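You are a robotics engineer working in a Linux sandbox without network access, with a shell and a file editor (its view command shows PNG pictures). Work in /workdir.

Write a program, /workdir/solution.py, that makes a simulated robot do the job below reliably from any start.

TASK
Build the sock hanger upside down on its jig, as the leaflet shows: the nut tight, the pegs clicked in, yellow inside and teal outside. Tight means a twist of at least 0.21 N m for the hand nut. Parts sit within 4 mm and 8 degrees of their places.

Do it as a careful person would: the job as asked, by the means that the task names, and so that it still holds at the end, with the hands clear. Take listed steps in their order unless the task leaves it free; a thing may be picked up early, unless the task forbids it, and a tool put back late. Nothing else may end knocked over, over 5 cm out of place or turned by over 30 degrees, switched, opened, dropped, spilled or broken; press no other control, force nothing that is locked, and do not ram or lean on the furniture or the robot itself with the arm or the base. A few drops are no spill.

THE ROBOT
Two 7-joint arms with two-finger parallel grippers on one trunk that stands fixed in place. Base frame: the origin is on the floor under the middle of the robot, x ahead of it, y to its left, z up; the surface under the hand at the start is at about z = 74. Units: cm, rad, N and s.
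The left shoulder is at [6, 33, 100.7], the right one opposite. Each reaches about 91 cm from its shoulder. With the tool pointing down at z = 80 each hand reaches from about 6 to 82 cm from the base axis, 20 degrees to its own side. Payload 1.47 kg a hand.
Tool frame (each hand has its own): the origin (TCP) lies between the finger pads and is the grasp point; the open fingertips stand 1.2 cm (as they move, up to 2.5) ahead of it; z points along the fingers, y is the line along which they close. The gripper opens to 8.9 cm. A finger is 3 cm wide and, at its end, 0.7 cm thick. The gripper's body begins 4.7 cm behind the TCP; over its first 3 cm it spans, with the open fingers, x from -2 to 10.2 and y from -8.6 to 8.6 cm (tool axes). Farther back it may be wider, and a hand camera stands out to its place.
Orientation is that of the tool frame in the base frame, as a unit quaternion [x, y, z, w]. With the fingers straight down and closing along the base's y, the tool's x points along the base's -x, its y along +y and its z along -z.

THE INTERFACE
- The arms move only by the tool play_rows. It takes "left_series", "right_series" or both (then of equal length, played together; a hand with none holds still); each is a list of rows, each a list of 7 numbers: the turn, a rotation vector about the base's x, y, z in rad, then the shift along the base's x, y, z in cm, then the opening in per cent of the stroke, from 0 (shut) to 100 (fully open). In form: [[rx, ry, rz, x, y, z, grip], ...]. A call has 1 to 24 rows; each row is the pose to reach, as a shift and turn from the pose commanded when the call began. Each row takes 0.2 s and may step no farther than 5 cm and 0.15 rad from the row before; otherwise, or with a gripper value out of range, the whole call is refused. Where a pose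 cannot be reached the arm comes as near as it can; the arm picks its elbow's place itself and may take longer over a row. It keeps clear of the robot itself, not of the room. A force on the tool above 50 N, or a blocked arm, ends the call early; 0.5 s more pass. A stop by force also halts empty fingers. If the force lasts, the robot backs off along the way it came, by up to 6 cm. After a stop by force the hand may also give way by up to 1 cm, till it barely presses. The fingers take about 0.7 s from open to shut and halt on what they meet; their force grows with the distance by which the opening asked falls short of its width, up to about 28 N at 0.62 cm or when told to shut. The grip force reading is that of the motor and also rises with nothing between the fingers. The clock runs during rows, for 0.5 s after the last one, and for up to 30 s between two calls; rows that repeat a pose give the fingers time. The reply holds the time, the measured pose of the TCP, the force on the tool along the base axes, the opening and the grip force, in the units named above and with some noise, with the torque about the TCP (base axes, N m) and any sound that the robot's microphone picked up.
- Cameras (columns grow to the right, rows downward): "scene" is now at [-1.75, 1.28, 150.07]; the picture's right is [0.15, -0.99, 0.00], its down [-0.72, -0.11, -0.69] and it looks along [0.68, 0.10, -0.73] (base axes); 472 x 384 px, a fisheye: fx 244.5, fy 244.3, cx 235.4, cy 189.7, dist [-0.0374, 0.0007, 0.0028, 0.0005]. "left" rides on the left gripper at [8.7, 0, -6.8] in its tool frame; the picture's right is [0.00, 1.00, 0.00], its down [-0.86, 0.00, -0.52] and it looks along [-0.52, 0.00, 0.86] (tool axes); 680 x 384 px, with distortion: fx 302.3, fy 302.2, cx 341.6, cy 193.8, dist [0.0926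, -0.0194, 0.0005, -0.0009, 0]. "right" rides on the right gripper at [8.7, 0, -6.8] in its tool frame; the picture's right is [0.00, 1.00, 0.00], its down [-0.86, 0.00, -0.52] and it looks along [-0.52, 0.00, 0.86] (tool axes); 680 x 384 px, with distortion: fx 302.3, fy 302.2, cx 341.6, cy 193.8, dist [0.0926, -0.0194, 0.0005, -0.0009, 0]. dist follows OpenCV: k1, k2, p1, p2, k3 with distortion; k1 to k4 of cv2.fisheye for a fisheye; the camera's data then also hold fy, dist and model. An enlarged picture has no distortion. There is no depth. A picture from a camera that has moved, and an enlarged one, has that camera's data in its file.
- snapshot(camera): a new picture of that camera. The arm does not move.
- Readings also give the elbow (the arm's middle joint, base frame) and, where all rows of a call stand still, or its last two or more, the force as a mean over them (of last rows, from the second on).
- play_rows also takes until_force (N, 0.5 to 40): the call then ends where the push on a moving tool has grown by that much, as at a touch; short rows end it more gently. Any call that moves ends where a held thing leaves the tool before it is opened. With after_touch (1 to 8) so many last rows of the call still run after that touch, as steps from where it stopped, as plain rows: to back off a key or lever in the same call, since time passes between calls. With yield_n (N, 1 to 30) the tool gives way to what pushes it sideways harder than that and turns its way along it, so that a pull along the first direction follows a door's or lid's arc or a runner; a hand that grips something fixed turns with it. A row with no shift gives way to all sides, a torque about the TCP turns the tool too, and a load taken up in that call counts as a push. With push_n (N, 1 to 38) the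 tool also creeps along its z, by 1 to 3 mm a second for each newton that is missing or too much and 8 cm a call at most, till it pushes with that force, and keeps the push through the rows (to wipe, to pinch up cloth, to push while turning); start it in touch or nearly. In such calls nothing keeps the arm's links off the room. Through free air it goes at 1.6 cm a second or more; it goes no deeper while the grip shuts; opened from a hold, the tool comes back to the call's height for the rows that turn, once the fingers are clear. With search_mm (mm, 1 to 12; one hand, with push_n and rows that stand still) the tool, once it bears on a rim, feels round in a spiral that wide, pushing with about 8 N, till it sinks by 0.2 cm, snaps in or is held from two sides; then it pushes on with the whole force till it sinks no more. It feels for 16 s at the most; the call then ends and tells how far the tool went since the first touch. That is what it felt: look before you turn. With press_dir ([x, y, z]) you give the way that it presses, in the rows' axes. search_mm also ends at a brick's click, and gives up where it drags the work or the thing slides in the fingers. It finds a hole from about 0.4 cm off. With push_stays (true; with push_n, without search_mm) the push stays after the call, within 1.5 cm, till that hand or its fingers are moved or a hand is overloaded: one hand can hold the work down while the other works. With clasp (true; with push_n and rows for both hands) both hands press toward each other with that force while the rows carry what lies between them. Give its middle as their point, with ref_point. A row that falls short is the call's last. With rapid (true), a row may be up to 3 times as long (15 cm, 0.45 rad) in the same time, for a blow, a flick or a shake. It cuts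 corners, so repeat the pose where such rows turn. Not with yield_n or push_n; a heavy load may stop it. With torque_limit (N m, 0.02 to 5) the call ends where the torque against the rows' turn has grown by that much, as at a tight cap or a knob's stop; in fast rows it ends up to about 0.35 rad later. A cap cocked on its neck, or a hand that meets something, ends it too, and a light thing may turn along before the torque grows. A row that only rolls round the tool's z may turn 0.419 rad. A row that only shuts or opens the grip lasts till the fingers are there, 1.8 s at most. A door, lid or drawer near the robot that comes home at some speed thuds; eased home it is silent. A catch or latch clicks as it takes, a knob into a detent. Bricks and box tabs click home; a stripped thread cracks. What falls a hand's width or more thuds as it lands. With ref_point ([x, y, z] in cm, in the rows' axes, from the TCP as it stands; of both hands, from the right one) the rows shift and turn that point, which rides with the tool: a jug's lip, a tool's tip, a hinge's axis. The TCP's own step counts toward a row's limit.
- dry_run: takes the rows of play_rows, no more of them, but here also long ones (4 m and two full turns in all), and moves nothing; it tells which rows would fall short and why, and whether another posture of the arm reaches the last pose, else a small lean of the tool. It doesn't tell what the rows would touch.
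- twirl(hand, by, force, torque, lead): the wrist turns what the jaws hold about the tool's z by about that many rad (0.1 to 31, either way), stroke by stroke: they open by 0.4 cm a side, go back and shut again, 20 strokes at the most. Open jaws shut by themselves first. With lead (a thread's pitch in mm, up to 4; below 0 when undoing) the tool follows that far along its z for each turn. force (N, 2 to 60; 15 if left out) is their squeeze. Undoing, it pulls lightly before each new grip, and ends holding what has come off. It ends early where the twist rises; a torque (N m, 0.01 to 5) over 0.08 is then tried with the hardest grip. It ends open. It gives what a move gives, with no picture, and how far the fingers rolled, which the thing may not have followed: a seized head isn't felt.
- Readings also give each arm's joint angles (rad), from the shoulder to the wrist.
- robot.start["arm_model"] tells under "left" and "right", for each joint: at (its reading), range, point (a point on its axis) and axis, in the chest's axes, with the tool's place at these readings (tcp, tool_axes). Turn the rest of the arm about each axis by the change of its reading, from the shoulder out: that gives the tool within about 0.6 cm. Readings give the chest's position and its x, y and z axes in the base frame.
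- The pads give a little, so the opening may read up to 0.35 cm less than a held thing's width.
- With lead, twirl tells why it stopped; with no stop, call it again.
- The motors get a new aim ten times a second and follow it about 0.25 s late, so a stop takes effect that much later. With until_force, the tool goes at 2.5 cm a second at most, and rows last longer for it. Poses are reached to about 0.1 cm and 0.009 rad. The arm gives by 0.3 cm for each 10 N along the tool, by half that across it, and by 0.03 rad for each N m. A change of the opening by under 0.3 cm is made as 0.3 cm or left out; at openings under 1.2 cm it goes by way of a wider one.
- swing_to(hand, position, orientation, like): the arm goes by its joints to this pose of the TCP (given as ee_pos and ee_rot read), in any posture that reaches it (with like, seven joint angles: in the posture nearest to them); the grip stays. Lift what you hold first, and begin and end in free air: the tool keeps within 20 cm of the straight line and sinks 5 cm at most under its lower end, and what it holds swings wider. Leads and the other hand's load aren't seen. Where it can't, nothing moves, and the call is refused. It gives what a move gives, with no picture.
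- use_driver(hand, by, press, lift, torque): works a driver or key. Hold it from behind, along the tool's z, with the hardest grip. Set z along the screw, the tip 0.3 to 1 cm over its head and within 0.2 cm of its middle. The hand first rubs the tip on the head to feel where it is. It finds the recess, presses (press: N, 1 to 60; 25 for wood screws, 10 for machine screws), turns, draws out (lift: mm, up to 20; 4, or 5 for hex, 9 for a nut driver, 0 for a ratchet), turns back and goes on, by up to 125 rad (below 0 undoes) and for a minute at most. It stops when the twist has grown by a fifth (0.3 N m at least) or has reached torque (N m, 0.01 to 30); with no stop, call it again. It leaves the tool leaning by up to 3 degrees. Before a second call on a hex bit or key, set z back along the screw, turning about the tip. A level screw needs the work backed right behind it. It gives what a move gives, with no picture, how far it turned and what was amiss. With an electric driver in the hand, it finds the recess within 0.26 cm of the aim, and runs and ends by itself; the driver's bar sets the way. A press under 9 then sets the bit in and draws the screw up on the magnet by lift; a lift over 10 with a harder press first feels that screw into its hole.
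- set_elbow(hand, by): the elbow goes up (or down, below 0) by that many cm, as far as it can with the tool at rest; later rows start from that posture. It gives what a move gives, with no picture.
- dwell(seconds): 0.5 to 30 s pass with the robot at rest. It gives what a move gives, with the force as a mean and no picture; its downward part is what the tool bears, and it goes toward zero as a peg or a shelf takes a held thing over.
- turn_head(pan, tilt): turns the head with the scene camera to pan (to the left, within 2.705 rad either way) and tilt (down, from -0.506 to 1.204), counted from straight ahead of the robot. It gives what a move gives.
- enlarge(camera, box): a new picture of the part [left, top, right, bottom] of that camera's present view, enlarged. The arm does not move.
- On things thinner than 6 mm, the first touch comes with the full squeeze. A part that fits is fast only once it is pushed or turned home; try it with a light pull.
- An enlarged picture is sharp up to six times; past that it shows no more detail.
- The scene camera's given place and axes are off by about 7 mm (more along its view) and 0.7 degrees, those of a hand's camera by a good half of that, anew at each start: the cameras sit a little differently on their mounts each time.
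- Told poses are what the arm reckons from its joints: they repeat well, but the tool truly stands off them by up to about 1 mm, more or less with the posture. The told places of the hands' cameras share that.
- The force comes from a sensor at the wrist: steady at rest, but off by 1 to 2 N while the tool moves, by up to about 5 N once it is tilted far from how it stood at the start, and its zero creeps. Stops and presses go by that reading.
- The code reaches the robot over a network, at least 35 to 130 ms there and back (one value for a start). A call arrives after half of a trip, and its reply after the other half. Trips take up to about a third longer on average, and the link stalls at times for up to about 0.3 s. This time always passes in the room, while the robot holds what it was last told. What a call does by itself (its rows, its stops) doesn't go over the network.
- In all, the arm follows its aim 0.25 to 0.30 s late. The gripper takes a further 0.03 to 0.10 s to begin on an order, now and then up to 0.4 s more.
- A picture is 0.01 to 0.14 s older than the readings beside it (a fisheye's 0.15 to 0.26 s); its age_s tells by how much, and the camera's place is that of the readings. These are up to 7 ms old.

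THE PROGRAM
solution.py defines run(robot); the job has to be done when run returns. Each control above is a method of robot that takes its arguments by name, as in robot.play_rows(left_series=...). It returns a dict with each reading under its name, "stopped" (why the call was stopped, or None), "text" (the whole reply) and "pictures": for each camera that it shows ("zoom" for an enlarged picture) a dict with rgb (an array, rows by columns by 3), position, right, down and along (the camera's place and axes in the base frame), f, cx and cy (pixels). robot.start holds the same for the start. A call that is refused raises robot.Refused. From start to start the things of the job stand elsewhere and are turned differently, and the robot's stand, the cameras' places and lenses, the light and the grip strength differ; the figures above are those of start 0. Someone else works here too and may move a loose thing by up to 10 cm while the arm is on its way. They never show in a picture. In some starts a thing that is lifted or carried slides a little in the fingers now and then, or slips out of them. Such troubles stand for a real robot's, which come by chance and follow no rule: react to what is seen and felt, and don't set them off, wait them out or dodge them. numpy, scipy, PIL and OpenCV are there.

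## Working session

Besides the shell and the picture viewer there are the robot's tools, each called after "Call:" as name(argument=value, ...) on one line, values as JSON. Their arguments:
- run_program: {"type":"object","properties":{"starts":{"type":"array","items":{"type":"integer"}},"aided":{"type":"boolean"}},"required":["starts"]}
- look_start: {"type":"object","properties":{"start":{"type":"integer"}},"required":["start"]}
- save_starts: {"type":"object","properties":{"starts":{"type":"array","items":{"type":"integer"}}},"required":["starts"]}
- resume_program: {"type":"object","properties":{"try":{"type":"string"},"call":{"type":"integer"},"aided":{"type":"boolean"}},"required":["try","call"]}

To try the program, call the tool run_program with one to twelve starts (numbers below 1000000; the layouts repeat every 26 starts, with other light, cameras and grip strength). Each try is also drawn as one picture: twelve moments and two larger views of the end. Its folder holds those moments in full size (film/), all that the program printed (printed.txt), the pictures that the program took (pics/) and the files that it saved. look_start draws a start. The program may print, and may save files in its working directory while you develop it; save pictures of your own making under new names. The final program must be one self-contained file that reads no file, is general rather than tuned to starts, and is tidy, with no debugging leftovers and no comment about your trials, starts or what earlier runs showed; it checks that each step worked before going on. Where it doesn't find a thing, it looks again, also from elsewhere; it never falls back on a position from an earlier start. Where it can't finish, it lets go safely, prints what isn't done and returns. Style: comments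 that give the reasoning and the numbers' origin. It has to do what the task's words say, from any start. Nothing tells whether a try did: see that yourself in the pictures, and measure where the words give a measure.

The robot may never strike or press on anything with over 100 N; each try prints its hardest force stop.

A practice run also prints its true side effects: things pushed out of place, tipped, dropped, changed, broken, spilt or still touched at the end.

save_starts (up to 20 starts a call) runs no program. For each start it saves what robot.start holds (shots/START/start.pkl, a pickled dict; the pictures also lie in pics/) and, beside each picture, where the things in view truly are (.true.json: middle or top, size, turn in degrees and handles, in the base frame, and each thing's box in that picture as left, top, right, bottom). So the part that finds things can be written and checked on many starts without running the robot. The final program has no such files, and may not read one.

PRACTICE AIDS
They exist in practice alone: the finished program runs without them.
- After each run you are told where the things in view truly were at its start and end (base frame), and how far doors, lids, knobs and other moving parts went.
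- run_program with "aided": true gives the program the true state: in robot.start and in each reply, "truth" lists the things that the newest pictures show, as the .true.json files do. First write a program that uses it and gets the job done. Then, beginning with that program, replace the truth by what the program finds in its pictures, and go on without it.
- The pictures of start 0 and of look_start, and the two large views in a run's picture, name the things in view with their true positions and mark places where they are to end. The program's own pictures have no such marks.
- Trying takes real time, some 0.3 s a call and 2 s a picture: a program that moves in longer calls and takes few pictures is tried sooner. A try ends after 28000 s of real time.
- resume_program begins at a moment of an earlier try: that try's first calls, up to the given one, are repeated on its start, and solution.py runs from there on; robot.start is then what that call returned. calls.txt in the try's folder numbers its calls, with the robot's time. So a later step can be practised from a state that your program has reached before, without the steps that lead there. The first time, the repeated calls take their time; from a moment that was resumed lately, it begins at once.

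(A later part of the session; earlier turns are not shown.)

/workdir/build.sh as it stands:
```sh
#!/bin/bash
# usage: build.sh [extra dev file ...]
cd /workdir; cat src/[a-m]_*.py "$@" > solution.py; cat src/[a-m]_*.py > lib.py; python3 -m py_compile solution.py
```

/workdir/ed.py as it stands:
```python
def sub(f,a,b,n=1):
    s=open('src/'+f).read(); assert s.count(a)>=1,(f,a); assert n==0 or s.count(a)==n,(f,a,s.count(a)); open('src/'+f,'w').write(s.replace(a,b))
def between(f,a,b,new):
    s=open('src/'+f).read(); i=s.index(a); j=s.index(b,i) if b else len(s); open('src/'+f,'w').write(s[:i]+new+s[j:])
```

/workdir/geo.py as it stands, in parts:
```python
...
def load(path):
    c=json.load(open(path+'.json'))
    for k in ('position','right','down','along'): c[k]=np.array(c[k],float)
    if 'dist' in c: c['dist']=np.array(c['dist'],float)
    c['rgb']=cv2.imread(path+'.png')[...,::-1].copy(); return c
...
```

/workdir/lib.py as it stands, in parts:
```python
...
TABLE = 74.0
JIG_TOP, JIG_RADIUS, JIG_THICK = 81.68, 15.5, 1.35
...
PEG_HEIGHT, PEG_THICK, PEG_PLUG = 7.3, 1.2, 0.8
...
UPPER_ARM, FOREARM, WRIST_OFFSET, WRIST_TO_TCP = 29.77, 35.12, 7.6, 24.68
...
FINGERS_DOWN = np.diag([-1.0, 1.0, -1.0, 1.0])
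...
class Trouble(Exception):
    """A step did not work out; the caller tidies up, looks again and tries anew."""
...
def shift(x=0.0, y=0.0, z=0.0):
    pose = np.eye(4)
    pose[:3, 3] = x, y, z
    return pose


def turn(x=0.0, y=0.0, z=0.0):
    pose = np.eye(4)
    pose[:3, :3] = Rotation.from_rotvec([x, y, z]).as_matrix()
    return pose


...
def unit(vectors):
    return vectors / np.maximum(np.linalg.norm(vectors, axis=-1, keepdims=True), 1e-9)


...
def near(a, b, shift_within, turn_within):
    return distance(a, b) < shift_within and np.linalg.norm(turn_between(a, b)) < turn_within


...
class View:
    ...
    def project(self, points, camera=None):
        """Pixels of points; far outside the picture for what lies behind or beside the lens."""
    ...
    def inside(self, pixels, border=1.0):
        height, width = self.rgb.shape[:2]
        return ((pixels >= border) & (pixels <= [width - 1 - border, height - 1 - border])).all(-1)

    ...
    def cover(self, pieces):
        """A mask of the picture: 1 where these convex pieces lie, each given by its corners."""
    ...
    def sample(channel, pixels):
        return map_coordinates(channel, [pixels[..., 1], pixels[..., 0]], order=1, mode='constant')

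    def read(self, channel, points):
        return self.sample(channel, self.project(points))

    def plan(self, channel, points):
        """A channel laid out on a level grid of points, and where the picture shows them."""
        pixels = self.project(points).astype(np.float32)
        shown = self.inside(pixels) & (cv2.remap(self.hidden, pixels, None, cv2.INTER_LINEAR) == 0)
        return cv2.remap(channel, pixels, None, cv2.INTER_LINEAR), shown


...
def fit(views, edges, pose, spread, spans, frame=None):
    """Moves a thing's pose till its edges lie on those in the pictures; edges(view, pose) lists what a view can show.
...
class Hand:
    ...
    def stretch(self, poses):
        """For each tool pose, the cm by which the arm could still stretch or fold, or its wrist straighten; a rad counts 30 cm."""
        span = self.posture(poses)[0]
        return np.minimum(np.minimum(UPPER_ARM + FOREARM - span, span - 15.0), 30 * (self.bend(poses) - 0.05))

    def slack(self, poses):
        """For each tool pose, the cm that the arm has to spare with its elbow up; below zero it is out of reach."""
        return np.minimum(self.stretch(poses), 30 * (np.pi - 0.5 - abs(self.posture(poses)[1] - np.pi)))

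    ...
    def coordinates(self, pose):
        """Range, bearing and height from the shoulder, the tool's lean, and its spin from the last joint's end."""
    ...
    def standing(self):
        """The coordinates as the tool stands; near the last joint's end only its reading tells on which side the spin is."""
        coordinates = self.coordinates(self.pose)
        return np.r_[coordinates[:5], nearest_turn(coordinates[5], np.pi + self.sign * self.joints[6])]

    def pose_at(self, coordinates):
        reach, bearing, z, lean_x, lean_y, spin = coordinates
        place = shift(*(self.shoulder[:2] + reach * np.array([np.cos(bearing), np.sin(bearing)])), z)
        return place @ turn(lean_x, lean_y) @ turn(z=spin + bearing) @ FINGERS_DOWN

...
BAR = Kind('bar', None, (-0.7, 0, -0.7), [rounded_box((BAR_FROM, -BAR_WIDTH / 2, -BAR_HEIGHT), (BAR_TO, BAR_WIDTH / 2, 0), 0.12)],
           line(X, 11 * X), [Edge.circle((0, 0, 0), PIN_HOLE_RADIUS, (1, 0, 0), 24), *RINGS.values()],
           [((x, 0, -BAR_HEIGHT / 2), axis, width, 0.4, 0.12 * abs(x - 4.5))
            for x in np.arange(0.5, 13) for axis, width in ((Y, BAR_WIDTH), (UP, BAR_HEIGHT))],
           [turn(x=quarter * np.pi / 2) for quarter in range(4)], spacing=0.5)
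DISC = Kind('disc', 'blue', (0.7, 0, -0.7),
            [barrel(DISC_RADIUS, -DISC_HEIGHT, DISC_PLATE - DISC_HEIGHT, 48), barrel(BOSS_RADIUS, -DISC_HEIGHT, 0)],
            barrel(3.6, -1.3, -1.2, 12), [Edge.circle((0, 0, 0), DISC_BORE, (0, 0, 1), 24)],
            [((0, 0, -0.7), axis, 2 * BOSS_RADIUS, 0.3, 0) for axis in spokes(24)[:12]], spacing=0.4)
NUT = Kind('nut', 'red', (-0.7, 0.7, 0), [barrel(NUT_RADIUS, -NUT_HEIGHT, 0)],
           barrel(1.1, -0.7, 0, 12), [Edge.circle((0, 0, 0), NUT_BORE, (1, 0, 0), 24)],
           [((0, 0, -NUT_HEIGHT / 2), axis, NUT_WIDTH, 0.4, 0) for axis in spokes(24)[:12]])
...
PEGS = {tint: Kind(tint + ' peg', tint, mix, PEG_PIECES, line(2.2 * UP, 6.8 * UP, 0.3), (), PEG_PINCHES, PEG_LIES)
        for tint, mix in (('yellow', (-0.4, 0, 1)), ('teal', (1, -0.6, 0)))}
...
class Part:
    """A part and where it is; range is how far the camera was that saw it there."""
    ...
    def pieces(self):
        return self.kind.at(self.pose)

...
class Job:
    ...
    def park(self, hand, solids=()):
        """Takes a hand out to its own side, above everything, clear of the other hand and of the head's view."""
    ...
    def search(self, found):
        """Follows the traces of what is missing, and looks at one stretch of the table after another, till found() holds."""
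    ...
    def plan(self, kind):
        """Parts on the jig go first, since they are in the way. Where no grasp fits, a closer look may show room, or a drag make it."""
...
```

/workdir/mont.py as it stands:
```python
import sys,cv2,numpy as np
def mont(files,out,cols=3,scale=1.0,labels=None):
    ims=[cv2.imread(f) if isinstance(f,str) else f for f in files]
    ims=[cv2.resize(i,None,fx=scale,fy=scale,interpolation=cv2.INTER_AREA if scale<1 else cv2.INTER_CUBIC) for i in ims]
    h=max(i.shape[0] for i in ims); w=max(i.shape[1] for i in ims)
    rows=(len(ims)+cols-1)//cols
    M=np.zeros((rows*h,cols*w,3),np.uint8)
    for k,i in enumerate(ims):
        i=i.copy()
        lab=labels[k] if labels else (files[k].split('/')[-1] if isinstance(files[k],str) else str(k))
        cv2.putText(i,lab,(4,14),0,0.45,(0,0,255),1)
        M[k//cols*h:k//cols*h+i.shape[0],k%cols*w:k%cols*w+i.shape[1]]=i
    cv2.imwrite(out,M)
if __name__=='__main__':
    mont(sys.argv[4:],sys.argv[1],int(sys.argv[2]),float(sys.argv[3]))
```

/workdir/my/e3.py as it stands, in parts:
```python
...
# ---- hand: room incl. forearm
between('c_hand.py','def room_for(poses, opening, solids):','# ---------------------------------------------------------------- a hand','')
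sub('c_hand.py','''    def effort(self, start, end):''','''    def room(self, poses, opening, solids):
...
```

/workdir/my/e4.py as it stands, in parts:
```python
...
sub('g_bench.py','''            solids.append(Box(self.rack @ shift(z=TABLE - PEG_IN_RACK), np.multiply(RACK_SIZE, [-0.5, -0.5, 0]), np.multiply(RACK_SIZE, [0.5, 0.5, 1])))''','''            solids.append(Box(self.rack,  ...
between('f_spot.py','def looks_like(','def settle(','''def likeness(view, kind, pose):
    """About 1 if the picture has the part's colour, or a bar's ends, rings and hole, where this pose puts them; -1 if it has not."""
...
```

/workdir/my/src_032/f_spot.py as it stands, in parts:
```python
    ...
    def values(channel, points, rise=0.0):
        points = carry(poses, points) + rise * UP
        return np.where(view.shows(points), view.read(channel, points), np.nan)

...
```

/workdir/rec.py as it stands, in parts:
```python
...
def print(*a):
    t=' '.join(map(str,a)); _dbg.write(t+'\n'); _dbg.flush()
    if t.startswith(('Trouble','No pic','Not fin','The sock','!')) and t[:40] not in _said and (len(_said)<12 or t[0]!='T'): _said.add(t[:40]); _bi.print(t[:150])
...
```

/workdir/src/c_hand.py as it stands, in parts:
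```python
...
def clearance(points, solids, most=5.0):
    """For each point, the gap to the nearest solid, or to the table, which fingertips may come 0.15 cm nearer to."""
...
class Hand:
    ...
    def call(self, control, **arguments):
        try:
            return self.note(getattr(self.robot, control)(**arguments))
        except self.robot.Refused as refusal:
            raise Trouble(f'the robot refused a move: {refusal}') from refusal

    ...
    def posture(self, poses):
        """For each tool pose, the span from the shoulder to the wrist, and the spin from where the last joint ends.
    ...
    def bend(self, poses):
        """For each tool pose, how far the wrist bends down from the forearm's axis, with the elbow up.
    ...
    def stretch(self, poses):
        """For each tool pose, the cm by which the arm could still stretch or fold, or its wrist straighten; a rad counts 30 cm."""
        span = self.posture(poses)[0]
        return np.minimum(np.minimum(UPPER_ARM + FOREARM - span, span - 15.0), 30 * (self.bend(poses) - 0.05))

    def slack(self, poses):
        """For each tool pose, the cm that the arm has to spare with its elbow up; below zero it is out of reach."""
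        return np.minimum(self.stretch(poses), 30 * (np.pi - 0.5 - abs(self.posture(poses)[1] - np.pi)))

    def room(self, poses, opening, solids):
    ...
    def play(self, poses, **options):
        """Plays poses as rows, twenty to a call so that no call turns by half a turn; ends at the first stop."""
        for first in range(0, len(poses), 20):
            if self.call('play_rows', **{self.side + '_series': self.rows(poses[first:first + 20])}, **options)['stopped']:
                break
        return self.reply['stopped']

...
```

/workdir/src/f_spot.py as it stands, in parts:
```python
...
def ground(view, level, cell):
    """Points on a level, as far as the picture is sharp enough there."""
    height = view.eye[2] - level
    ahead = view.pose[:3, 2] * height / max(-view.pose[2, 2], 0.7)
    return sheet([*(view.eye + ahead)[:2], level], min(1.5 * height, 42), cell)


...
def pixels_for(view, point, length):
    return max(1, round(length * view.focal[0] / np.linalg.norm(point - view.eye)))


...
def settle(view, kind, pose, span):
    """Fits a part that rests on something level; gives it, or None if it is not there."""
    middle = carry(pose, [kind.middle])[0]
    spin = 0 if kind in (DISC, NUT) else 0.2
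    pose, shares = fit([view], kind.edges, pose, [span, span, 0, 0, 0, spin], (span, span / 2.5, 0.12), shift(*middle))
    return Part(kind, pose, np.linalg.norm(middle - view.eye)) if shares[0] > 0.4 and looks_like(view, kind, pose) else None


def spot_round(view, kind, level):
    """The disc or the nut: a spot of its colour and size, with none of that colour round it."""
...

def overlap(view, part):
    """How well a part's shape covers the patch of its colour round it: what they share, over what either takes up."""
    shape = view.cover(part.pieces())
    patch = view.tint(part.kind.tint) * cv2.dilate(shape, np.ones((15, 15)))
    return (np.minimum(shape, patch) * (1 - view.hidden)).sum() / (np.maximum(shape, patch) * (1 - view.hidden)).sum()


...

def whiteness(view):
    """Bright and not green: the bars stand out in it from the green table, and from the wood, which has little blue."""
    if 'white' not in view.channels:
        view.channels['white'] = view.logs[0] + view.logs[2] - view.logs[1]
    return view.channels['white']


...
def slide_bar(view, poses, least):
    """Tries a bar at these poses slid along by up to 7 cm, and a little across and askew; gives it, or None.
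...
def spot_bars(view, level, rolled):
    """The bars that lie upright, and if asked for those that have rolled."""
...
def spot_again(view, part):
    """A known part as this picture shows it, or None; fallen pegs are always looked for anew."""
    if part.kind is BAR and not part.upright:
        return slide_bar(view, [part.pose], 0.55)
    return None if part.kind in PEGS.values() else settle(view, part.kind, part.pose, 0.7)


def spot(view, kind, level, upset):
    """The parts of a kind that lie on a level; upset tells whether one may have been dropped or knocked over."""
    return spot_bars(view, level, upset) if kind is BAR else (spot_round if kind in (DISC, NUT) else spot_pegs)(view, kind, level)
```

```bash
cd /workdir && cat > my/pq.py <<'E'
import sys,re,glob,numpy as np
rows=[]
for f in sorted(glob.glob(f'runs/{sys.argv[1]}*/dbg.txt')):
    for blk in open(f).read().split('\npick ')[1:]:
        if 'peg' not in blk[:12]: continue
        for seg in blk.split('\n down ')[1:]:
            m=re.match(r'(-?[\d.]+) \[(.*?)\]',seg); seq=[(float(m[1]),float(m[2].split()[2]),'')]
            for l in seg.split('\n')[1:]:
                p=re.match(r'  push (-?[\d.]+) \[(.*?)\]',l)
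                if p: seq.append((float(p[1]),float(p[2].split()[2]),'*' if 'snap' in l else ''))
                elif l.startswith(' search'): seq.append((float(l.split()[1]),0,'S'))
                else: break
            rows.append((f[9:17],re.search(r'lean ([\d.]+)',blk)[1],seq))
odd=[r for r in rows if any(s[2]=='S' for s in r[2]) or not any(s[2]=='*' for s in r[2]) or float(r[1])>0.35]
print(len(rows),len(odd))
for r in (rows[::18]+odd if len(sys.argv)<3 else odd): print(r[0],r[1],' '.join('%.2f/%.0f%s'%s for s in r[2][:11]))
E
python3 my/pq.py 034
```

```text
120 30
start200 0.45 0.61/0 0.55/6 0.43/9 0.33/12 -0.08/11* -0.08/6 -0.08/5
start201 0.00 0.74/-1 0.74/11 0.74/16 0.54/3 0.28/0S 0.27/13 0.25/18 -0.17/18* -0.17/4
start203 0.00 -0.11/-0 -0.78/0 -1.28/4 -1.59/0S -1.57/4 -1.56/2
start205 0.00 0.81/-1 0.62/6 0.44/10 0.18/12 -0.02/13* -0.01/6 -0.01/4
start207 0.00 0.73/0 0.48/8 0.30/13 0.24/16 -0.10/13* -0.10/4
start208 0.30 0.79/1 0.56/6 0.49/10 0.39/13 0.35/16 0.34/16 0.33/17 0.24/21 -0.14/22* -0.15/12 -0.15/8
start211 0.00 0.76/0 0.79/13 0.79/19 0.76/3 0.42/0S 0.34/17 0.28/24 0.14/30 -0.26/29* -0.25/9 -0.24/5
start200 0.45 0.61/0 0.55/6 0.43/9 0.33/12 -0.08/11* -0.08/6 -0.08/5
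start200 0.45 0.56/1 0.50/7 0.42/11 0.30/13 0.29/16 0.27/17 0.24/21 0.19/24 -0.24/25* -0.26/14 -0.26/8
start200 0.45 0.68/-0 0.57/7 0.48/10 0.43/14 0.39/16 0.35/17 -0.09/17* -0.08/9 -0.09/7 -0.09/6 -0.09/4
start200 0.00 0.72/0 0.74/10 0.74/15 0.74/17 0.73/7 0.71/5 0.73/0S 0.71/15 0.71/17 0.71/7 0.71/5
start200 0.75 0.63/-0 0.55/5 0.49/9 0.39/12 0.34/14 0.33/15 0.31/16 0.30/16 0.29/17 -0.13/17* -0.13/12
start200 0.60 0.59/-0 0.55/5 0.48/10 0.38/12 0.36/15 0.35/16 0.33/16 0.22/21 0.19/24 -0.24/25* -0.23/15
start200 0.60 0.79/1 0.79/8 0.79/13 0.79/15 0.79/17 0.80/9 0.81/6 0.80/6 0.80/4 0.42/0S 0.38/12
start200 0.00 0.65/0 0.65/10 0.65/15 0.65/17 0.67/7 0.40/3 0.21/0S 0.18/15 0.17/17 -0.24/16* -0.24/7
start201 0.00 0.74/-1 0.74/11 0.74/16 0.54/3 0.28/0S 0.27/13 0.25/18 -0.17/18* -0.17/4
start201 0.45 1.03/-0 1.03/7 1.03/10 1.02/15 1.02/17 1.02/9 1.03/6 1.03/7 1.03/6 1.04/4 0.96/0S
start201 0.45 0.78/-1 0.73/6 0.64/8 0.53/11 0.48/13 0.10/13* 0.11/7 0.11/6 0.11/4
start202 0.45 0.71/0 0.59/6 0.46/9 0.38/13 0.34/14 0.31/16 -0.04/14* -0.03/8 -0.04/6 -0.04/5
start202 0.45 0.79/-0 0.72/7 0.56/10 0.51/14 0.44/16 0.43/17 0.02/17* 0.02/9 0.02/7 0.02/5
start202 0.45 0.66/-1 0.61/6 0.49/9 0.38/13 -0.01/11* -0.01/7 -0.01/5
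start202 0.15 0.48/0 0.47/9 0.48/14 0.47/17 0.48/22 0.47/28 0.46/32 0.43/37 0.41/39 0.38/41 -0.61/32
start203 0.00 0.68/0 0.69/10 0.69/15 0.69/17 0.69/8 0.69/4 -0.19/0S -0.21/6 -0.22/14 -0.22/15 -0.23/18
start203 0.00 -0.18/0 -0.82/0 -1.35/3 -1.32/0S -1.34/5 -1.31/3 -1.31/2
start203 0.00 -0.11/-0 -0.78/0 -1.28/4 -1.59/0S -1.57/4 -1.56/2
start204 0.45 0.51/0 0.35/8 -0.02/9* -0.00/3
start204 0.00 0.65/0 0.64/14 0.63/17 0.54/3 0.19/0S 0.17/17 -0.25/16* -0.26/3
start205 0.00 0.65/0 0.64/14 0.64/17 0.57/2 0.20/0S 0.16/17 -0.28/20* -0.25/-1 -0.28/1
start206 0.45 0.52/-2 0.48/6 0.33/9 0.26/12 0.22/14 -0.16/12* -0.17/7 -0.17/5
start206 0.45 0.67/-1 0.62/7 0.55/10 0.44/14 0.43/15 0.40/16 0.36/18 0.32/21 -0.10/22* -0.10/11 -0.11/8
start208 0.00 0.73/-0 0.73/12 0.73/16 0.73/19 0.53/1 0.25/0S 0.26/16 0.23/18 -0.19/20* -0.19/5
start208 0.00 0.72/0 0.71/13 0.71/18 0.59/0 0.57/2 0.08/0S -0.06/12* -0.08/4
start209 0.00 0.72/0 0.68/10 0.67/16 0.67/18 0.46/4 0.17/0S 0.15/15 -0.21/13* -0.21/6
start209 0.00 0.67/1 0.67/15 0.66/19 0.60/0 0.56/3 0.21/0S 0.15/18 -0.25/18* -0.24/2
start209 0.00 0.70/1 0.69/13 0.69/16 0.69/18 0.70/6 0.68/6 0.63/2 0.20/0S 0.20/15 0.16/18 -0.20/20*
start211 0.00 0.76/0 0.79/13 0.79/19 0.76/3 0.42/0S 0.34/17 0.28/24 0.14/30 -0.26/29* -0.25/9 -0.24/5
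start211 0.45 0.66/-2 0.45/8 0.34/14 0.01/11* 0.01/4
```

```bash
cd /workdir && grep -n -B32 'sticks in' runs/033_start130/dbg.txt | grep -v 'File\|~~~\|\^\^' | head -44 | cut -c1-170; python3 my/pq.py 033 x | awk '$2>0.5' | cut -c1-170
```

```text
298-  push -1.64 [-0.4 -0.2  0.5] [ 0.11 -0.36]  
299- hold [ 0.19 -0.02 -0.01] [ 0.01  -0.004 -0.01 ] [0.24] True 1.2
300- hold2 [ 0.15 -0.01  0.  ] [ 0.003 -0.    -0.003] [0.26]
301- socket [ 0.08 -0.01 -0.  ] [1. 1.]
302- aim [0.44 0.86 0.07] [ 0.    -0.005 -0.05 ] hub [51.13 -0.91] 25.9 sag 0.15
303- down -0.13 [-1.4 -3.3 -2.9] None
304-  push -0.79 [-1.4  0.6  0.2] [-0.09  0.02]  
305-  push -1.09 [-4.6 -0.4  8.2] [-0.1   0.11]  
306-  push -1.22 [-5.9 -1.1 15.5] [-0.09  0.1 ]  
307-  push -1.14 [-1.5  2.7  3.5] [-0.11 -0.11]  
308- search -1.23 [-4.29 -1.89  5.12] [0.04, 0.21, -0.07] 
309-  push -1.24 [-0.1 -0.7  3.9] [-0.1   0.08]  
310-  push -1.22 [ 0.2 -0.4  0.3] [-0.2   0.18]  
311-Traceback (most recent call last):
313-    self.assemble()
316-    try: return _asm(self)
319-    self.place(*self.pick(kind))
322-    target = self.put(hand, target)
324-    if self.set_down(hand, goal, target):
327-    return self.click_in(hand, goal, zero)
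330:    raise DeadEnd('a peg sticks in its socket without a click')
331:<run_path>.DeadEnd: a peg sticks in its socket without a click
332-
333:Not finished: a peg sticks in its socket without a click. Still to be fitted: 1 x yellow peg, 1 x teal peg
107 26
start130 0.75 -0.03/-1
start130 0.60 0.81/-3 0.78/14 0.78/18 0.83/4 -0.06/0S -0.12/8 -0.13/17 -0.13/26 -0.14/35 -0.19/39 -0.65/34
start130 0.60 -0.13/-3 -0.79/0 -1.09/8 -1.22/16 -1.14/4 -1.23/0S -1.24/4 -1.22/0
start141 0.60 0.61/-1 0.41/9 0.28/16 0.27/18 -0.13/17* -0.13/4
start141 0.90 0.77/-0 0.64/10 0.49/14 0.46/18 0.36/25 -0.05/26* -0.03/8 -0.03/4
start146 0.75 0.84/-1 0.73/8 0.55/13 0.50/16 0.50/16 0.46/19 0.10/20* 0.11/7 0.10/5
start146 1.05 0.73/0 0.59/8 0.44/13 0.42/16 0.39/17 0.29/22 -0.07/24* -0.07/9 -0.09/4
start151 1.05 0.78/0 0.76/9 0.76/16 0.75/15 0.75/18 0.73/9 0.75/7 0.74/4 0.11/0S 0.09/14 0.08/16
start151 1.05 -0.15/-0
start151 0.75 0.59/-3 0.48/7 0.38/11 0.28/15 -0.06/12* -0.05/6 -0.05/5
```

```bash
cd /workdir && cat > my/xd.py <<'E'

def run(robot):
    import pickle
    job = Job(robot); rng = np.random.default_rng(1); out = []
    for hand in job.hands: job.park(hand)
    for hand in job.hands:
        n = 0
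        while n < 330:
            a, lean = rng.uniform(0, 2 * np.pi), rng.uniform(0, 1.1)
            pose = shift(rng.uniform(24, 55), rng.uniform(-50, 50), rng.uniform(76, 96)) @ turn(lean * np.cos(a), lean * np.sin(a)) @ turn(z=rng.uniform(0, 6.28)) @ FINGERS_DOWN
            w = pose[:3, 3] - WRIST_TO_TCP * pose[:3, 2]
            if hand.slack(pose) < 0.3 or w[0] > 33: continue
            s, e = hand.standing(), hand.coordinates(pose); m = e.copy(); m[2] += 8
            poses = [hand.pose_at(s + (m - s) * k / 20) for k in range(1, 21)] + [shift(z=4) @ pose, pose]
            try: r = robot.dry_run(**{hand.side + '_series': hand.rows(poses)})
            except robot.Refused as x: r = {'text': 'refused ' + str(x)}
            out.append((hand.side, pose, float(hand.slack(pose)), float(hand.stretch(np.array(poses)).min()), {k: v for k, v in r.items() if k != 'pictures'})); n += 1
    pickle.dump((out, {h.side: (h.shoulder, h.reply[h.side + '_elbow']) for h in job.hands}), open('dry.pkl', 'wb'))
    print(out[0][4])
E
./build.sh my/xd.py
```

```text
(no output)
```

Call:
run_program(starts=[204])

```text
start 204: the program ran to its end; ended at 69 s after 663 calls; force stops 0; side effects: none; picture: runs/040_start204/film.png
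truly, at the start (base frame, cm): hanger arm middle [34.3, 14.4, 74.7], turned 52.0 degrees; hanger arm middle [46.3, 15.1, 74.7], turned 105.0 degrees; hanger arm middle [41.6, 17.6, 74.7], turned 91.0 degrees; hanger arm middle [65.2, -9.2, 74.7], turned -116.0 degrees; hanger arm middle [57.2, 20.0, 74.7], turned 99.0 degrees; hanger arm middle [61.0, 7.3, 74.7], turned -155.0 degrees; locking disc middle [36.7, -58.4, 74.8], turned -70.0 degrees; hand nut middle [56.2, -52.8, 74.7], turned 162.0 degrees; yellow swivel peg middle [28.6, -30.5, 78.3], turned -89.0 degrees; yellow swivel peg middle [28.7, -35.0, 78.3], turned -89.0 degrees; yellow swivel peg middle [28.8, -39.5, 78.3], turned -89.0 degrees; yellow swivel peg middle [32.8, -30.4, 78.3], turned -89.0 degrees; yellow swivel peg middle [32.9, -34.9, 78.3], turned -89.0 degrees; yellow swivel peg middle [33.0, -39.4, 78.3], turned -89.0 degrees; teal swivel peg middle [37.0, -30.4, 78.3], turned -89.0 degrees; teal swivel peg middle [37.1, -34.9, 78.3], turned -89.0 degrees
truly, at the end (base frame, cm): hanger arm middle [34.3, 14.4, 74.7], turned 52.0 degrees; hanger arm middle [46.3, 15.1, 74.7], turned 105.0 degrees; hanger arm middle [41.6, 17.6, 74.7], turned 91.0 degrees; hanger arm middle [65.2, -9.2, 74.7], turned -116.0 degrees; hanger arm middle [57.2, 20.0, 74.7], turned 99.0 degrees; hanger arm middle [61.0, 7.3, 74.7], turned -155.0 degrees; locking disc middle [36.7, -58.4, 74.8], turned -70.0 degrees; hand nut middle [56.2, -52.8, 74.7], turned 162.0 degrees; yellow swivel peg middle [28.6, -30.5, 78.3], turned -89.0 degrees; yellow swivel peg middle [28.7, -35.0, 78.3], turned -89.0 degrees; yellow swivel peg middle [28.8, -39.5, 78.3], turned -89.0 degrees; yellow swivel peg middle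 [32.8, -30.4, 78.3], turned -89.0 degrees; yellow swivel peg middle [32.9, -34.9, 78.3], turned -89.0 degrees; yellow swivel peg middle [33.0, -39.4, 78.3], turned -89.0 degrees; teal swivel peg middle [37.0, -30.4, 78.3], turned -89.0 degrees; teal swivel peg middle [37.1, -34.9, 78.3], turned -89.0 degrees
{'stopped': None, 'text': 'right hand would fall short: row 20, 21, 22 (row 20: joint 7 at its end (1 is at the shoulder); short by 0.3 cm and 1.361 rad; another posture of the arm reaches the last pose)', 'right hand would fall short': 'row 20, 21, 22 (row 20: joint 7 at its end (1 is at the shoulder); short by 0.3 cm and 1.361 rad; another posture of the arm reaches the last pose)'}
```

```bash
cd /workdir && cat > my/dr.py <<'E'
import sys; sys.path.insert(0,'/workdir')
from dev import *
import re,collections
out,S=pickle.load(open('runs/040_start204/dry.pkl','rb')); print(S)
C=collections.Counter(); rows=[]
for side,pose,slack,st,r in out:
    t=r['text']; why=re.sub(r'[\d.]+ (cm|rad)','',re.sub(r'.*?\(row \d+: ','',t)).split(';')[0][:60]; last='22 (' in t
    C[side,why,last]+=1; rows.append((side,pose,slack,why,last,t))
for k,v in C.most_common(): print(v,k)
pickle.dump(rows,open('my/dr.pkl','wb'))
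E
python3 my/dr.py
```

```text
{'right': (array([  6.  , -33.01, 100.7 ]), [4.69, -22.59, 128.6]), 'left': (array([  6.  ,  32.99, 100.7 ]), [-5.2, 29.59, 128.1])}
290 ('left', 'every row is in reach', False)
112 ('right', 'every row is in reach', False)
89 ('right', 'joint 7 at its end (1 is at the shoulder)', True)
71 ('right', 'joint 2, 7 at its end (1 is at the shoulder)', True)
38 ('right', "the arm would meet the robot's body", True)
32 ('left', 'the arm would meet the other arm', True)
9 ('right', 'joint 7 at its end (1 is at the shoulder)', False)
5 ('left', 'joint 2, 7 at its end (1 is at the shoulder)', True)
4 ('right', "the arm would meet the robot's body", False)
3 ('right', 'the arm would meet the other arm', True)
2 ('right', 'joint 2, 7 at its end (1 is at the shoulder)', False)
2 ('right', 'the arm is stretched', False)
2 ('left', 'the arm would meet the other arm', False)
1 ('left', 'the arm is stretched', False)
```

```bash
cd /workdir && cat runs/040_start204/calls.txt | head -8 | cut -c1-250; cat > my/dr2.py <<'E'
import sys; sys.path.insert(0,'/workdir')
from dev import *
import types,re
rows=pickle.load(open('my/dr.pkl','rb'))
L=pickle.load(open('runs/034_start204/log.pkl','rb'))
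for i in range(0,7):
    r=L[i][2]
    if 'right_elbow' in r: print(i,L[i][0],r['right_ee_pos'],r['right_elbow'],r['right_joint angles'],r['left_elbow'],r['left_joint angles'])
rb=types.SimpleNamespace(start=L[0][2]); H={s:Hand(rb,s) for s in('right','left')}
for side,pose,slack,why,last,t in rows[:330:8]:
    c=H[side].coordinates(pose); print(side,c.round(1),t[29:130])
E
python3 my/dr2.py
```

```text
1 2.6 s play_rows
2 7.5 s play_rows
3 8.5 s set_elbow
4 8.6 s dry_run
5 8.7 s dry_run
6 8.8 s dry_run
7 8.9 s dry_run
8 9.0 s dry_run
0 start [40.17, -35.16, 109.07] [2.69, -16.99, 125.61] [-1.152, -0.705, 0.733, 2.094, 0.45, 1.607, 2.609] [3.3, 33.31, 130.31] [0.578, -0.255, 0.232, 1.801, 0.058, 1.587, -2.337]
1 play_rows [23.79, -60.75, 104.97] [4.69, -22.49, 128.5] [-1.325, -0.531, 0.251, 2.279, 0.127, 1.381, 1.812] [3.3, 33.31, 130.31] [0.578, -0.255, 0.232, 1.801, 0.058, 1.587, -2.337]
2 play_rows [23.83, -60.73, 105.0] [4.69, -22.49, 128.5] [-1.323, -0.532, 0.253, 2.278, 0.127, 1.381, 1.812] [-6.9, 31.29, 127.51] [-0.326, -0.6, -0.51, 2.265, -0.279, 1.424, -1.658]
3 set_elbow [23.83, -60.72, 104.99] [4.69, -22.49, 128.5] [-1.323, -0.532, 0.253, 2.279, 0.127, 1.381, 1.812] [-5.4, 29.79, 128.0] [-0.456, -0.565, -0.417, 2.271, -0.22, 1.405, -1.721]
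5 play_rows [46.58, -12.03, 92.74] [10.51, -30.49, 129.99] [-0.716, -0.007, 1.19, 2.164, 0.012, 0.976, 2.133] [-5.4, 29.79, 128.0] [-0.456, -0.565, -0.417, 2.269, -0.22, 1.405, -1.721]
right [37.8 -0.4 91.1  0.2 -0.4  3.8] row 20, 21, 22 (row 20: joint 7 at its end (1 is at the shoulder); short by 0.3 cm and 1.361 rad; ano
right [28.9  0.4 94.9  0.2 -0.5  5.6] row 11, 12, 13, 14, 15, 16, 17, 21, 22 (row 11: the arm would meet the robot's body; short by 0.5 cm 
right [20.3 -0.1 95.5 -1.   0.3  5.8] row 12, 13, 14, 15, 16, 17, 18, 19, 20, 21, 22 (row 12: joint 2, 7 at its end (1 is at the shoulder);
right [38.3  0.4 95.7  0.  -0.5  2. ] 
right [23.1 -0.4 88.7 -0.2 -0.1  4.4] row 17, 18, 19, 20, 21, 22 (row 17: joint 2, 7 at its end (1 is at the shoulder); short by 0.4 cm and
right [59.7  1.1 88.   0.1 -0.3  3. ] row 17, 18, 19, 20, 21, 22 (row 17: joint 7 at its end (1 is at the shoulder); short by 2.7 cm and 2.
right [27.4  0.5 90.2 -0.1 -0.   3.3] row 18, 19, 20, 21, 22 (row 18: joint 2, 7 at its end (1 is at the shoulder); short by 0.7 cm and 1.7
right [77.1  1.2 85.4  0.2 -0.2  5.4] row 10, 11, 12, 13, 14, 15, 16, 17, 18, 19, 20, 21, 22 (row 10: joint 7 at its end (1 is at the shoul
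right [35.   1.  80.3  0.   0.   1.7] 
right [61.1  1.  77.2  0.2 -0.4  1.9] 
right [19.9  0.3 90.4 -0.5 -0.3  2.5] 
right [62.3  1.3 82.1 -0.4 -0.9  1.3] row 19, 20, 21, 22 (row 19: the arm would meet the other arm; short by 4.4 cm and 0.087 rad; no clear
right [34.8  0.7 87.   0.1 -0.4  5. ] row 12, 13, 14, 15, 16, 17, 18, 19, 20, 21, 22 (row 12: the arm would meet the robot's body; short by
right [68.7  1.  86.3  0.3 -0.4  2.8] row 17, 18, 19, 20, 21, 22 (row 17: joint 7 at its end (1 is at the shoulder); short by 3.4 cm and 3.
right [25.2 -0.3 76.   0.1  0.   3. ] 
right [26.   0.7 87.4 -0.2 -0.1  2.5] 
right [65.1  1.2 89.8  0.   0.   5.5] row 10, 11, 12, 13, 14, 15, 16, 17, 18, 19, 20, 21, 22 (row 10: joint 7 at its end (1 is at the shoul
right [27.3  0.5 95.5 -0.4 -0.5  5.7] row 11, 12, 13, 14, 15, 16, 17, 18, 19, 20, 21, 22 (row 11: the arm would meet the robot's body; shor
right [22.2  0.  86.5 -0.2  0.   2.8] 
right [68.4  1.1 79.  -0.2 -0.5  1.7] 
right [68.6  1.2 91.3  0.   0.   5.6] row 10, 11, 12, 13, 14, 15, 16, 17, 18, 19, 20, 21, 22 (row 10: joint 7 at its end (1 is at the shoul
right [28.5 -0.5 88.2 -0.1 -0.3  5. ] row 15, 16, 17, 18, 19, 20, 21, 22 (row 15: the arm would meet the robot's body; short by 0.1 cm and 
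right [55.9  1.  89.7  0.2 -0.3  1.4] 
right [69.   1.2 91.7  0.  -0.   1.5] row 20 (row 20: the arm is stretched; short by 1.0 cm and 0.017 rad; another posture of the arm reach
right [45.   0.8 86.3 -1.  -0.2  1.2] 
right [21.6  0.5 91.  -0.8 -0.   0.9] 
right [36.3  0.5 85.4 -0.2 -0.5  3.4] row 17, 18, 19, 20, 21, 22 (row 17: joint 2, 7 at its end (1 is at the shoulder); short by 1.1 cm and
right [21.3 -0.5 78.6 -0.5  0.2  4.2] row 19, 20, 21, 22 (row 19: the arm would meet the robot's body; short by 0.4 cm and 2.112 rad; anoth
right [22.1  0.2 78.3  0.8  0.1  2.3] 
right [40.8  0.9 81.4 -0.6 -0.4  0.9] 
right [61.8  1.2 87.9  0.1 -0.   1.1] 
right [77.8  1.2 84.9  0.2 -0.4  4.7] row 12, 13, 14, 15, 16, 17, 18, 19, 20, 21, 22 (row 12: joint 7 at its end (1 is at the shoulder); sh
right [26.5  0.2 91.9  0.1 -0.1  2.7] 
right [40.1  0.4 87.9 -0.6 -0.6  5.4] row 12, 13, 14, 15, 16, 17, 18, 19, 20, 21, 22 (row 12: joint 7 at its end (1 is at the shoulder); sh
right [83.   1.3 86.4  0.7  0.1  4.3] row 12, 13, 14, 15, 16, 17, 18, 19, 20, 21, 22 (row 12: joint 7 at its end (1 is at the shoulder); sh
right [26.7  0.5 86.4 -0.8 -0.4  5.9] row 11, 12, 13, 14, 15, 16, 17, 18, 19, 20, 21, 22 (row 11: joint 2, 7 at its end (1 is at the should
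right [21.4  0.5 90.2 -0.1  0.1  5.7] row 11, 12, 13, 14, 15, 16, 21, 22 (row 11: joint 2, 7 at its end (1 is at the shoulder); short by 0.
right [28.4 -0.1 81.3  0.7 -0.4  4.1] row 17, 18, 19, 20, 21, 22 (row 17: the arm would meet the robot's body; short by 0.3 cm and 1.134 ra
right [40.1  1.  95.1 -0.1 -0.9  1.3] 
right [50.2  1.  88.2 -0.3 -0.5  1.2] 
right [77.4  1.3 90.   0.5 -0.5  5.5] row 10, 11, 12, 13, 14, 15, 16, 17, 18, 19, 20, 21, 22 (row 10: joint 7 at its end (1 is at the shoul
right [67.   1.2 85.4  0.1 -0.6  3.5] row 14, 15, 16, 17, 18, 19, 20, 21, 22 (row 14: joint 7 at its end (1 is at the shoulder); short by 2
```

```bash
cd /workdir && cat > my/dr3.py <<'E'
import sys; sys.path.insert(0,'/workdir')
from dev import *
rows=pickle.load(open('my/dr.pkl','rb'))
D=[]
for side,pose,slack,why,last,t in rows:
    if 'joint' in why or (side=='right' and 'body' in why): continue
    w=pose[:3,3]-WRIST_TO_TCP*pose[:3,2]; s=1 if side=='left' else -1
    D.append((w[0],w[1]*s,w[2],np.linalg.norm(w-[6,-33*s,100.7]),'meet' in why and last,side))
D.sort(key=lambda d:d[0])
for d in D:
    if d[1]<-3 and (d[4] or d[0]<27): print('%.0f %.0f %.0f  d %.0f'%d[:4],'X' if d[4] else '',d[5][0],end=' | ')
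print(); print(sorted(round(d[0]) for d in D if not d[4] and -3<d[1]<15)[:20])
E
python3 my/dr3.py
```

```text
3 -12 96  d 22  l | 5 -8 103  d 25  l | 7 -34 100  d 1 X l | 7 -34 97  d 4 X r | 7 -37 108  d 8 X l | 9 -34 93  d 9 X l | 9 -25 112  d 14 X r | 11 -27 95  d 10 X l | 11 -36 109  d 10 X l | 12 -36 107  d 9 X r | 12 -9 104  d 25  l | 13 -24 101  d 11 X l | 13 -12 94  d 23  l | 13 -3 112  d 33  l | 14 -15 102  d 20  l | 14 -29 108  d 12 X l | 15 -16 103  d 19  l | 15 -16 98  d 19  r | 15 -32 114  d 16 X l | 15 -29 109  d 13 X l | 16 -35 95  d 12 X l | 17 -25 103  d 14 X l | 17 -5 111  d 32  l | 17 -15 116  d 26  l | 17 -12 95  d 25  l | 17 -25 97  d 14 X l | 18 -22 98  d 16 X l | 18 -25 118  d 22 X l | 18 -6 113  d 32  l | 18 -37 93  d 15 X l | 18 -26 101  d 14 X l | 18 -24 113  d 20 X l | 19 -17 101  d 20  l | 19 -15 97  d 22  r | 19 -14 113  d 26  l | 19 -22 99  d 17 X l | 19 -30 107  d 15  r | 19 -13 109  d 25  l | 19 -15 111  d 24  l | 19 -20 112  d 21  l | 19 -22 110  d 19 X l | 19 -23 106  d 18 X l | 20 -11 114  d 29  l | 20 -28 106  d 16 X l | 20 -18 105  d 21  l | 20 -34 103  d 15  r | 21 -35 96  d 16 X l | 21 -19 106  d 21 X l | 21 -14 107  d 25 X l | 21 -22 106  d 20  l | 21 -21 113  d 23 X l | 21 -21 111  d 22  l | 22 -31 115  d 21  r | 22 -9 110  d 31  l | 22 -13 110  d 27  l | 22 -25 98  d 18 X l | 22 -15 103  d 24  l | 22 -34 116  d 22 X l | 22 -18 119  d 29  l | 22 -33 112  d 20  l | 22 -24 109  d 20  l | 22 -31 109  d 18 X l | 23 -24 103  d 19  r | 23 -27 100  d 18 X l | 23 -14 110  d 27  l | 23 -32 110  d 19  l | 23 -33 106  d 18 X l | 23 -16 109  d 26  r | 23 -17 99  d 23  l | 23 -15 119  d 31  l | 23 -5 118  d 37  l | 23 -4 107  d 34  l | 23 -9 107  d 31  l | 23 -11 112  d 31  l | 24 -36 101  d 18 X l | 24 -5 112  d 35  l | 24 -11 101  d 28  r |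 24 -30 101  d 18  r | 24 -27 115  d 24  l | 24 -5 95  d 34  l | 24 -24 106  d 21  l | 25 -20 113  d 26  l | 25 -26 111  d 22  l | 25 -21 106  d 23  l | 25 -33 112  d 22  r | 25 -14 110  d 29  l | 25 -31 97  d 20  l | 25 -12 103  d 29  l | 25 -16 117  d 30  l | 25 -23 112  d 25  r | 25 -15 103  d 26  l | 25 -22 110  d 24  l | 25 -14 98  d 27  l | 25 -30 115  d 24  l | 25 -18 113  d 28  r | 26 -4 106  d 36  l | 26 -34 107  d 20  l | 26 -32 113  d 23  r | 26 -10 108  d 31  l | 26 -25 107  d 22  l | 26 -11 99  d 30  l | 26 -30 112  d 23  l | 26 -29 99  d 21  r | 26 -24 104  d 23  l | 26 -4 107  d 36  l | 26 -7 104  d 33  l | 26 -15 111  d 29  l | 26 -13 107  d 29  l | 26 -26 104  d 22  r | 26 -33 99  d 21  l | 27 -26 98  d 22  r | 27 -19 105  d 25  l | 27 -13 109  d 30  l | 27 -24 109  d 24  r | 27 -10 101  d 31  l | 27 -10 111  d 33  r | 27 -11 109  d 31  l | 27 -31 110  d 23  r | 27 -15 99  d 28  r | 27 -7 115  d 36  r | 27 -14 117  d 33  l | 27 -14 103  d 28  r | 27 -12 109  d 31  l | 27 -31 114  d 25  l | 27 -32 112  d 24 X l | 
[8, 8, 8, 9, 9, 10, 11, 14, 15, 16, 17, 17, 18, 18, 19, 19, 19, 20, 20, 21]
```

```bash
cd /workdir && cp -r src my/src_040 && cat my/col.py | head -30 && python3 - <<'E'
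from ed import *
# ---- hand
sub('c_hand.py','''        """For each tool pose, the cm by which the arm could still stretch or fold, or its wrist straighten; a rad counts 30 cm."""
        span = self.posture(poses)[0]
        return np.minimum(np.minimum(UPPER_ARM + FOREARM - span, span - 15.0), 30 * (self.bend(poses) - 0.05))
''','''        """For each tool pose, the cm by which the arm could still stretch or fold, or its wrist straighten; a rad counts 30 cm.

        The robot keeps the wrist about 25 cm off the other shoulder.
        """
        span = self.posture(poses)[0]
        apart = np.linalg.norm(poses[..., :3, 3] - WRIST_TO_TCP * poses[..., :3, 2] - self.shoulder * [1, -1, 1], axis=-1)
        return np.min([UPPER_ARM + FOREARM - span, span - 15.0, 30 * (self.bend(poses) - 0.05), apart - 25.0], 0)
''')
sub('c_hand.py','''        for first in range(0, len(poses), 20):
            if self.call(''','''        for first in range(0, len(poses), 20):
            if first and not near(self.pose, poses[first - 1], 0.9, 0.1):
                raise Trouble('a pose is out of reach')
            if self.call(''')
# ---- the stray peg's finder
between('f_spot.py','def overlap(view, part):','def whiteness(view):','')
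sub('f_spot.py','''    """A known part as this picture shows it, or None; fallen pegs are always looked for anew."""
    if part.kind is BAR and not part.upright:
        return slide_bar(view, [part.pose], 0.55)
    return None if part.kind in PEGS.values() else settle(view, part.kind, part.pose, 0.7)
''','''    """A known part as this picture shows it, or None."""
    return slide_bar(view, [part.pose], 0.55) if part.kind is BAR and not part.upright else settle(view, part.kind, part.pose, 0.7)
''')
sub('f_spot.py','''    return spot_bars(view, level, upset) if kind is BAR else (spot_round if kind in (DISC, NUT) else spot_pegs)(view, kind, level)
''','''    return spot_bars(view, level, upset) if kind is BAR else spot_round(view, kind, level)
''')
open('src/f_stray.py','w').write('''

# ---------------------------------------------------------------- finding a peg that has been dropped
# It may lie or lean on anything, or stand in a hole again, so its pose is found from several pictures together.
class Sighting:
    """A picture, as to a peg of one colour: under and over are the view less what could hide one under and over the jig's top."""

    def __init__(self, under, over, colour):
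        self.under, self.over, self.colour = under, over, colour

    def view(self, part):
        return self.under if part.middle[2] < JIG_TOP else self.over

    def patches(self):
        """The patches of that colour, largest first, each as the points where its lines of sight meet the table."""
        cell, points = 0.2, ground(self.over, TABLE, 0.2)
        count, labels = cv2.connectedComponents(cv2.dilate(np.uint8(self.over.plan(self.colour, points)[0] > 0.5), np.ones((3, 3))))
        patches = [points[labels == label] for label in range(1, count)]
        return sorted((patch for patch in patches if len(patch) * cell ** 2 > 3), key=len, reverse=True)      # cm2; a whole peg covers 10

    def score(self, spines):
        """For each row of points along a peg: 1 for one with the colour, -1 for one that plainly lacks it, -2 for colour round them."""
        view, axes = self.over, unit(spines[:, -1:] - spines[:, :1])
        pixels = view.project(spines)
        colour = view.sample(self.colour, pixels)
        hidden = np.where(spines[..., 2] < JIG_TOP, view.sample(self.under.hidden, pixels), view.sample(view.hidden, pixels))
        aside = 1.3 * unit(np.cross(axes, spines[:, :1] - view.eye))
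        around = np.hstack([spines[:, 1::3] + aside, spines[:, 1::3] - aside, spines[:, :1] - 0.8 * axes, spines[:, -1:] + 0.8 * axes])
        return (colour - (1 - colour) * (1 - hidden) * view.inside(pixels)).sum(1) - 2 * view.read(self.colour, around).sum(1)

    def overlap(self, part):
        """What the part's shape shares with the patch round it, over what either takes up; and the share of it that is in sight."""
        view = self.view(part)
        shape = view.cover(part.pieces())
        patch = self.colour * cv2.dilate(shape, np.ones((2 * pixels_for(view, part.middle, 1.0) + 1,) * 2))
        shown = shape * np.maximum(1 - view.hidden, self.colour)
        whole = PEG_HEIGHT * PEG_THICK * (view.focal[0] / np.linalg.norm(part.middle - view.eye)) ** 2
        return np.minimum(shown, patch).sum() / max(np.maximum(shown, patch).sum(), 1), shown.sum() / whole


def unrest(spines, solids, holes):
    """For each row of points along a peg, by how many cm it is sunk into things, or has a half that neither they nor a hole bear."""
    gaps = clearance(spines, solids)
    unborne = np.maximum(gaps.reshape(len(gaps), 2, -1).min(-1) - 0.9, 0).sum(1)
    off_hole = np.linalg.norm(spines[:, [0, -1], None] - holes, axis=-1).min((1, 2)) - 0.6
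    return np.maximum(0.5 - gaps[:, 2:-2], 0).sum(1) + np.clip(off_hole, 0, unborne)


def guess_axis(sightings, patch, solids, holes):
    """A peg's middle and axis: random ones through the last picture's patch are tried, and the best varied less and less."""
    eye, random, count = sightings[-1].over.eye, np.random.default_rng(0), 8000
    rays = (patch[random.integers(len(patch), size=count)] - eye) / (TABLE - eye[2])
    axes = unit(random.normal(size=(count, 3)) * [1, 1, 0.5])
    middles = eye + rays * (TABLE + 0.6 + 11 * random.random((count, 1)) ** 2 - eye[2]) + axes * random.uniform(-3, 3, (count, 1))
    for spread in (0.6, 0.5, 0.4, 0.3, 0.2, 0.15, 0.1, 0.05, 0):
        spines = middles[:, None] + axes[:, None] * np.linspace(-0.46, 0.46, 12)[:, None] * PEG_HEIGHT
        scores = sum(sighting.score(spines) for sighting in sightings) - 3 * unrest(spines, solids, holes)
        best = np.tile(np.argsort(-scores)[:50], 30)
        noise = spread * random.normal(size=(3, len(best), 3)) * (np.arange(len(best)) >= 50)[:, None]
        sight = unit(middles[best] - eye)            # a picture tells least along its line of sight
        middles, axes = middles[best] + noise[0] / 2 + 2 * noise[2, :, :1] * sight, unit(axes[best] + noise[1] / 5 + noise[2, :, 1:2] / 2 * sight)
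    return middles[0], axes[0]


def spot_stray(sightings, kind, patch, solids, holes):
    """The peg that makes this patch in the last picture, or None; earlier pictures that disagree are out of date."""
    def agreement(part):
        return sum(np.prod(sighting.overlap(part)) for sighting in sightings)

    middle, axis = guess_axis(sightings, patch, solids, holes)
    frame = shift(*middle) @ turn(z=np.arctan2(axis[1], axis[0])) @ turn(y=np.arccos(axis[2]))
    trials = [Part(kind, frame @ turn(x=end) @ turn(z=roll) @ shift(*-kind.middle)) for end in (0, np.pi) for roll in np.arange(4) * np.pi / 4]
    trials = sorted(trials, key=agreement)[-4:]
    for part in trials:
        part.pose, _ = fit([sighting.view(part) for sighting in sightings], kind.edges, part.pose, [0.3, 0.3, 0.4, 0.06, 0.06, 0.3],
                           (0.6, 0.25, 0.12), part.pose @ shift(*kind.middle))
    part = max(trials, key=agreement)
    shared, shown = np.transpose([sighting.overlap(part) for sighting in sightings])
    if shared[-1] > 0.5 and shown[-1] > 0.25 and (shared[shown > 0.25] > 0.4).all():
        return part
    return spot_stray(sightings[1:], kind, patch, solids, holes) if len(sightings) > 1 else None
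''')
E
cat build.sh
```

```text
import sys,glob; sys.path.insert(0,'/workdir')
from dev import *
def parts_of(T):
    P=[]
    for t in T:
        p=shift(*t['centre'])@turn(z=np.radians(t['yaw']))
        if t.get('tilt',0)>3: continue
        if 'arm' in t['name']: P.append(Part(BAR,p@shift(-6.2,0,.7)))
        elif 'disc' in t['name']: P.append(Part(DISC,p@shift(z=.8)))
        elif 'nut' in t['name']: P.append(Part(NUT,p@shift(z=.7)))
        elif 'swivel' in t['name']: P.append(Part(PEGS[t['name'].split()[0]],p@shift(z=-3.6)))
    return P
def mounts_of(L):
    """by the calibration pictures in the log"""
    m={}; last=L[0][2]
    for n,k,r in L:
        if 'left_ee_pos' in r: last=r
        if n=='snapshot' and k['camera']!='scene' and k['camera'] not in m and last[k['camera']+'_grip_width']>8.7:
            class R:
                start=dict(L[0][2],**{x:y for x,y in last.items() if x!='pictures'})
                def snapshot(s,camera): return r
            h=Hand(R(),k['camera'])
            if h.calibrate(): m[k['camera']]=h.mount
    return m
def each_view(run,only=None):
    L=pickle.load(open(run+'/log.pkl','rb')); m=mounts_of(L); last=L[0][2]
    for i,(n,k,r) in enumerate(L):
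        if 'left_ee_pos' in r: last=r
        if n=='snapshot' and k['camera'] in m and (only is None or i in only):
            s=k['camera']; yield i,s,View(r['pictures'][s],pose_of(last,s),m[s],last[s+'_grip_width']),r.get('truth',[])
#!/bin/bash
# usage: build.sh [extra dev file ...]
cd /workdir; cat src/[a-m]_*.py "$@" > solution.py; cat src/[a-m]_*.py > lib.py; python3 -m py_compile solution.py
```

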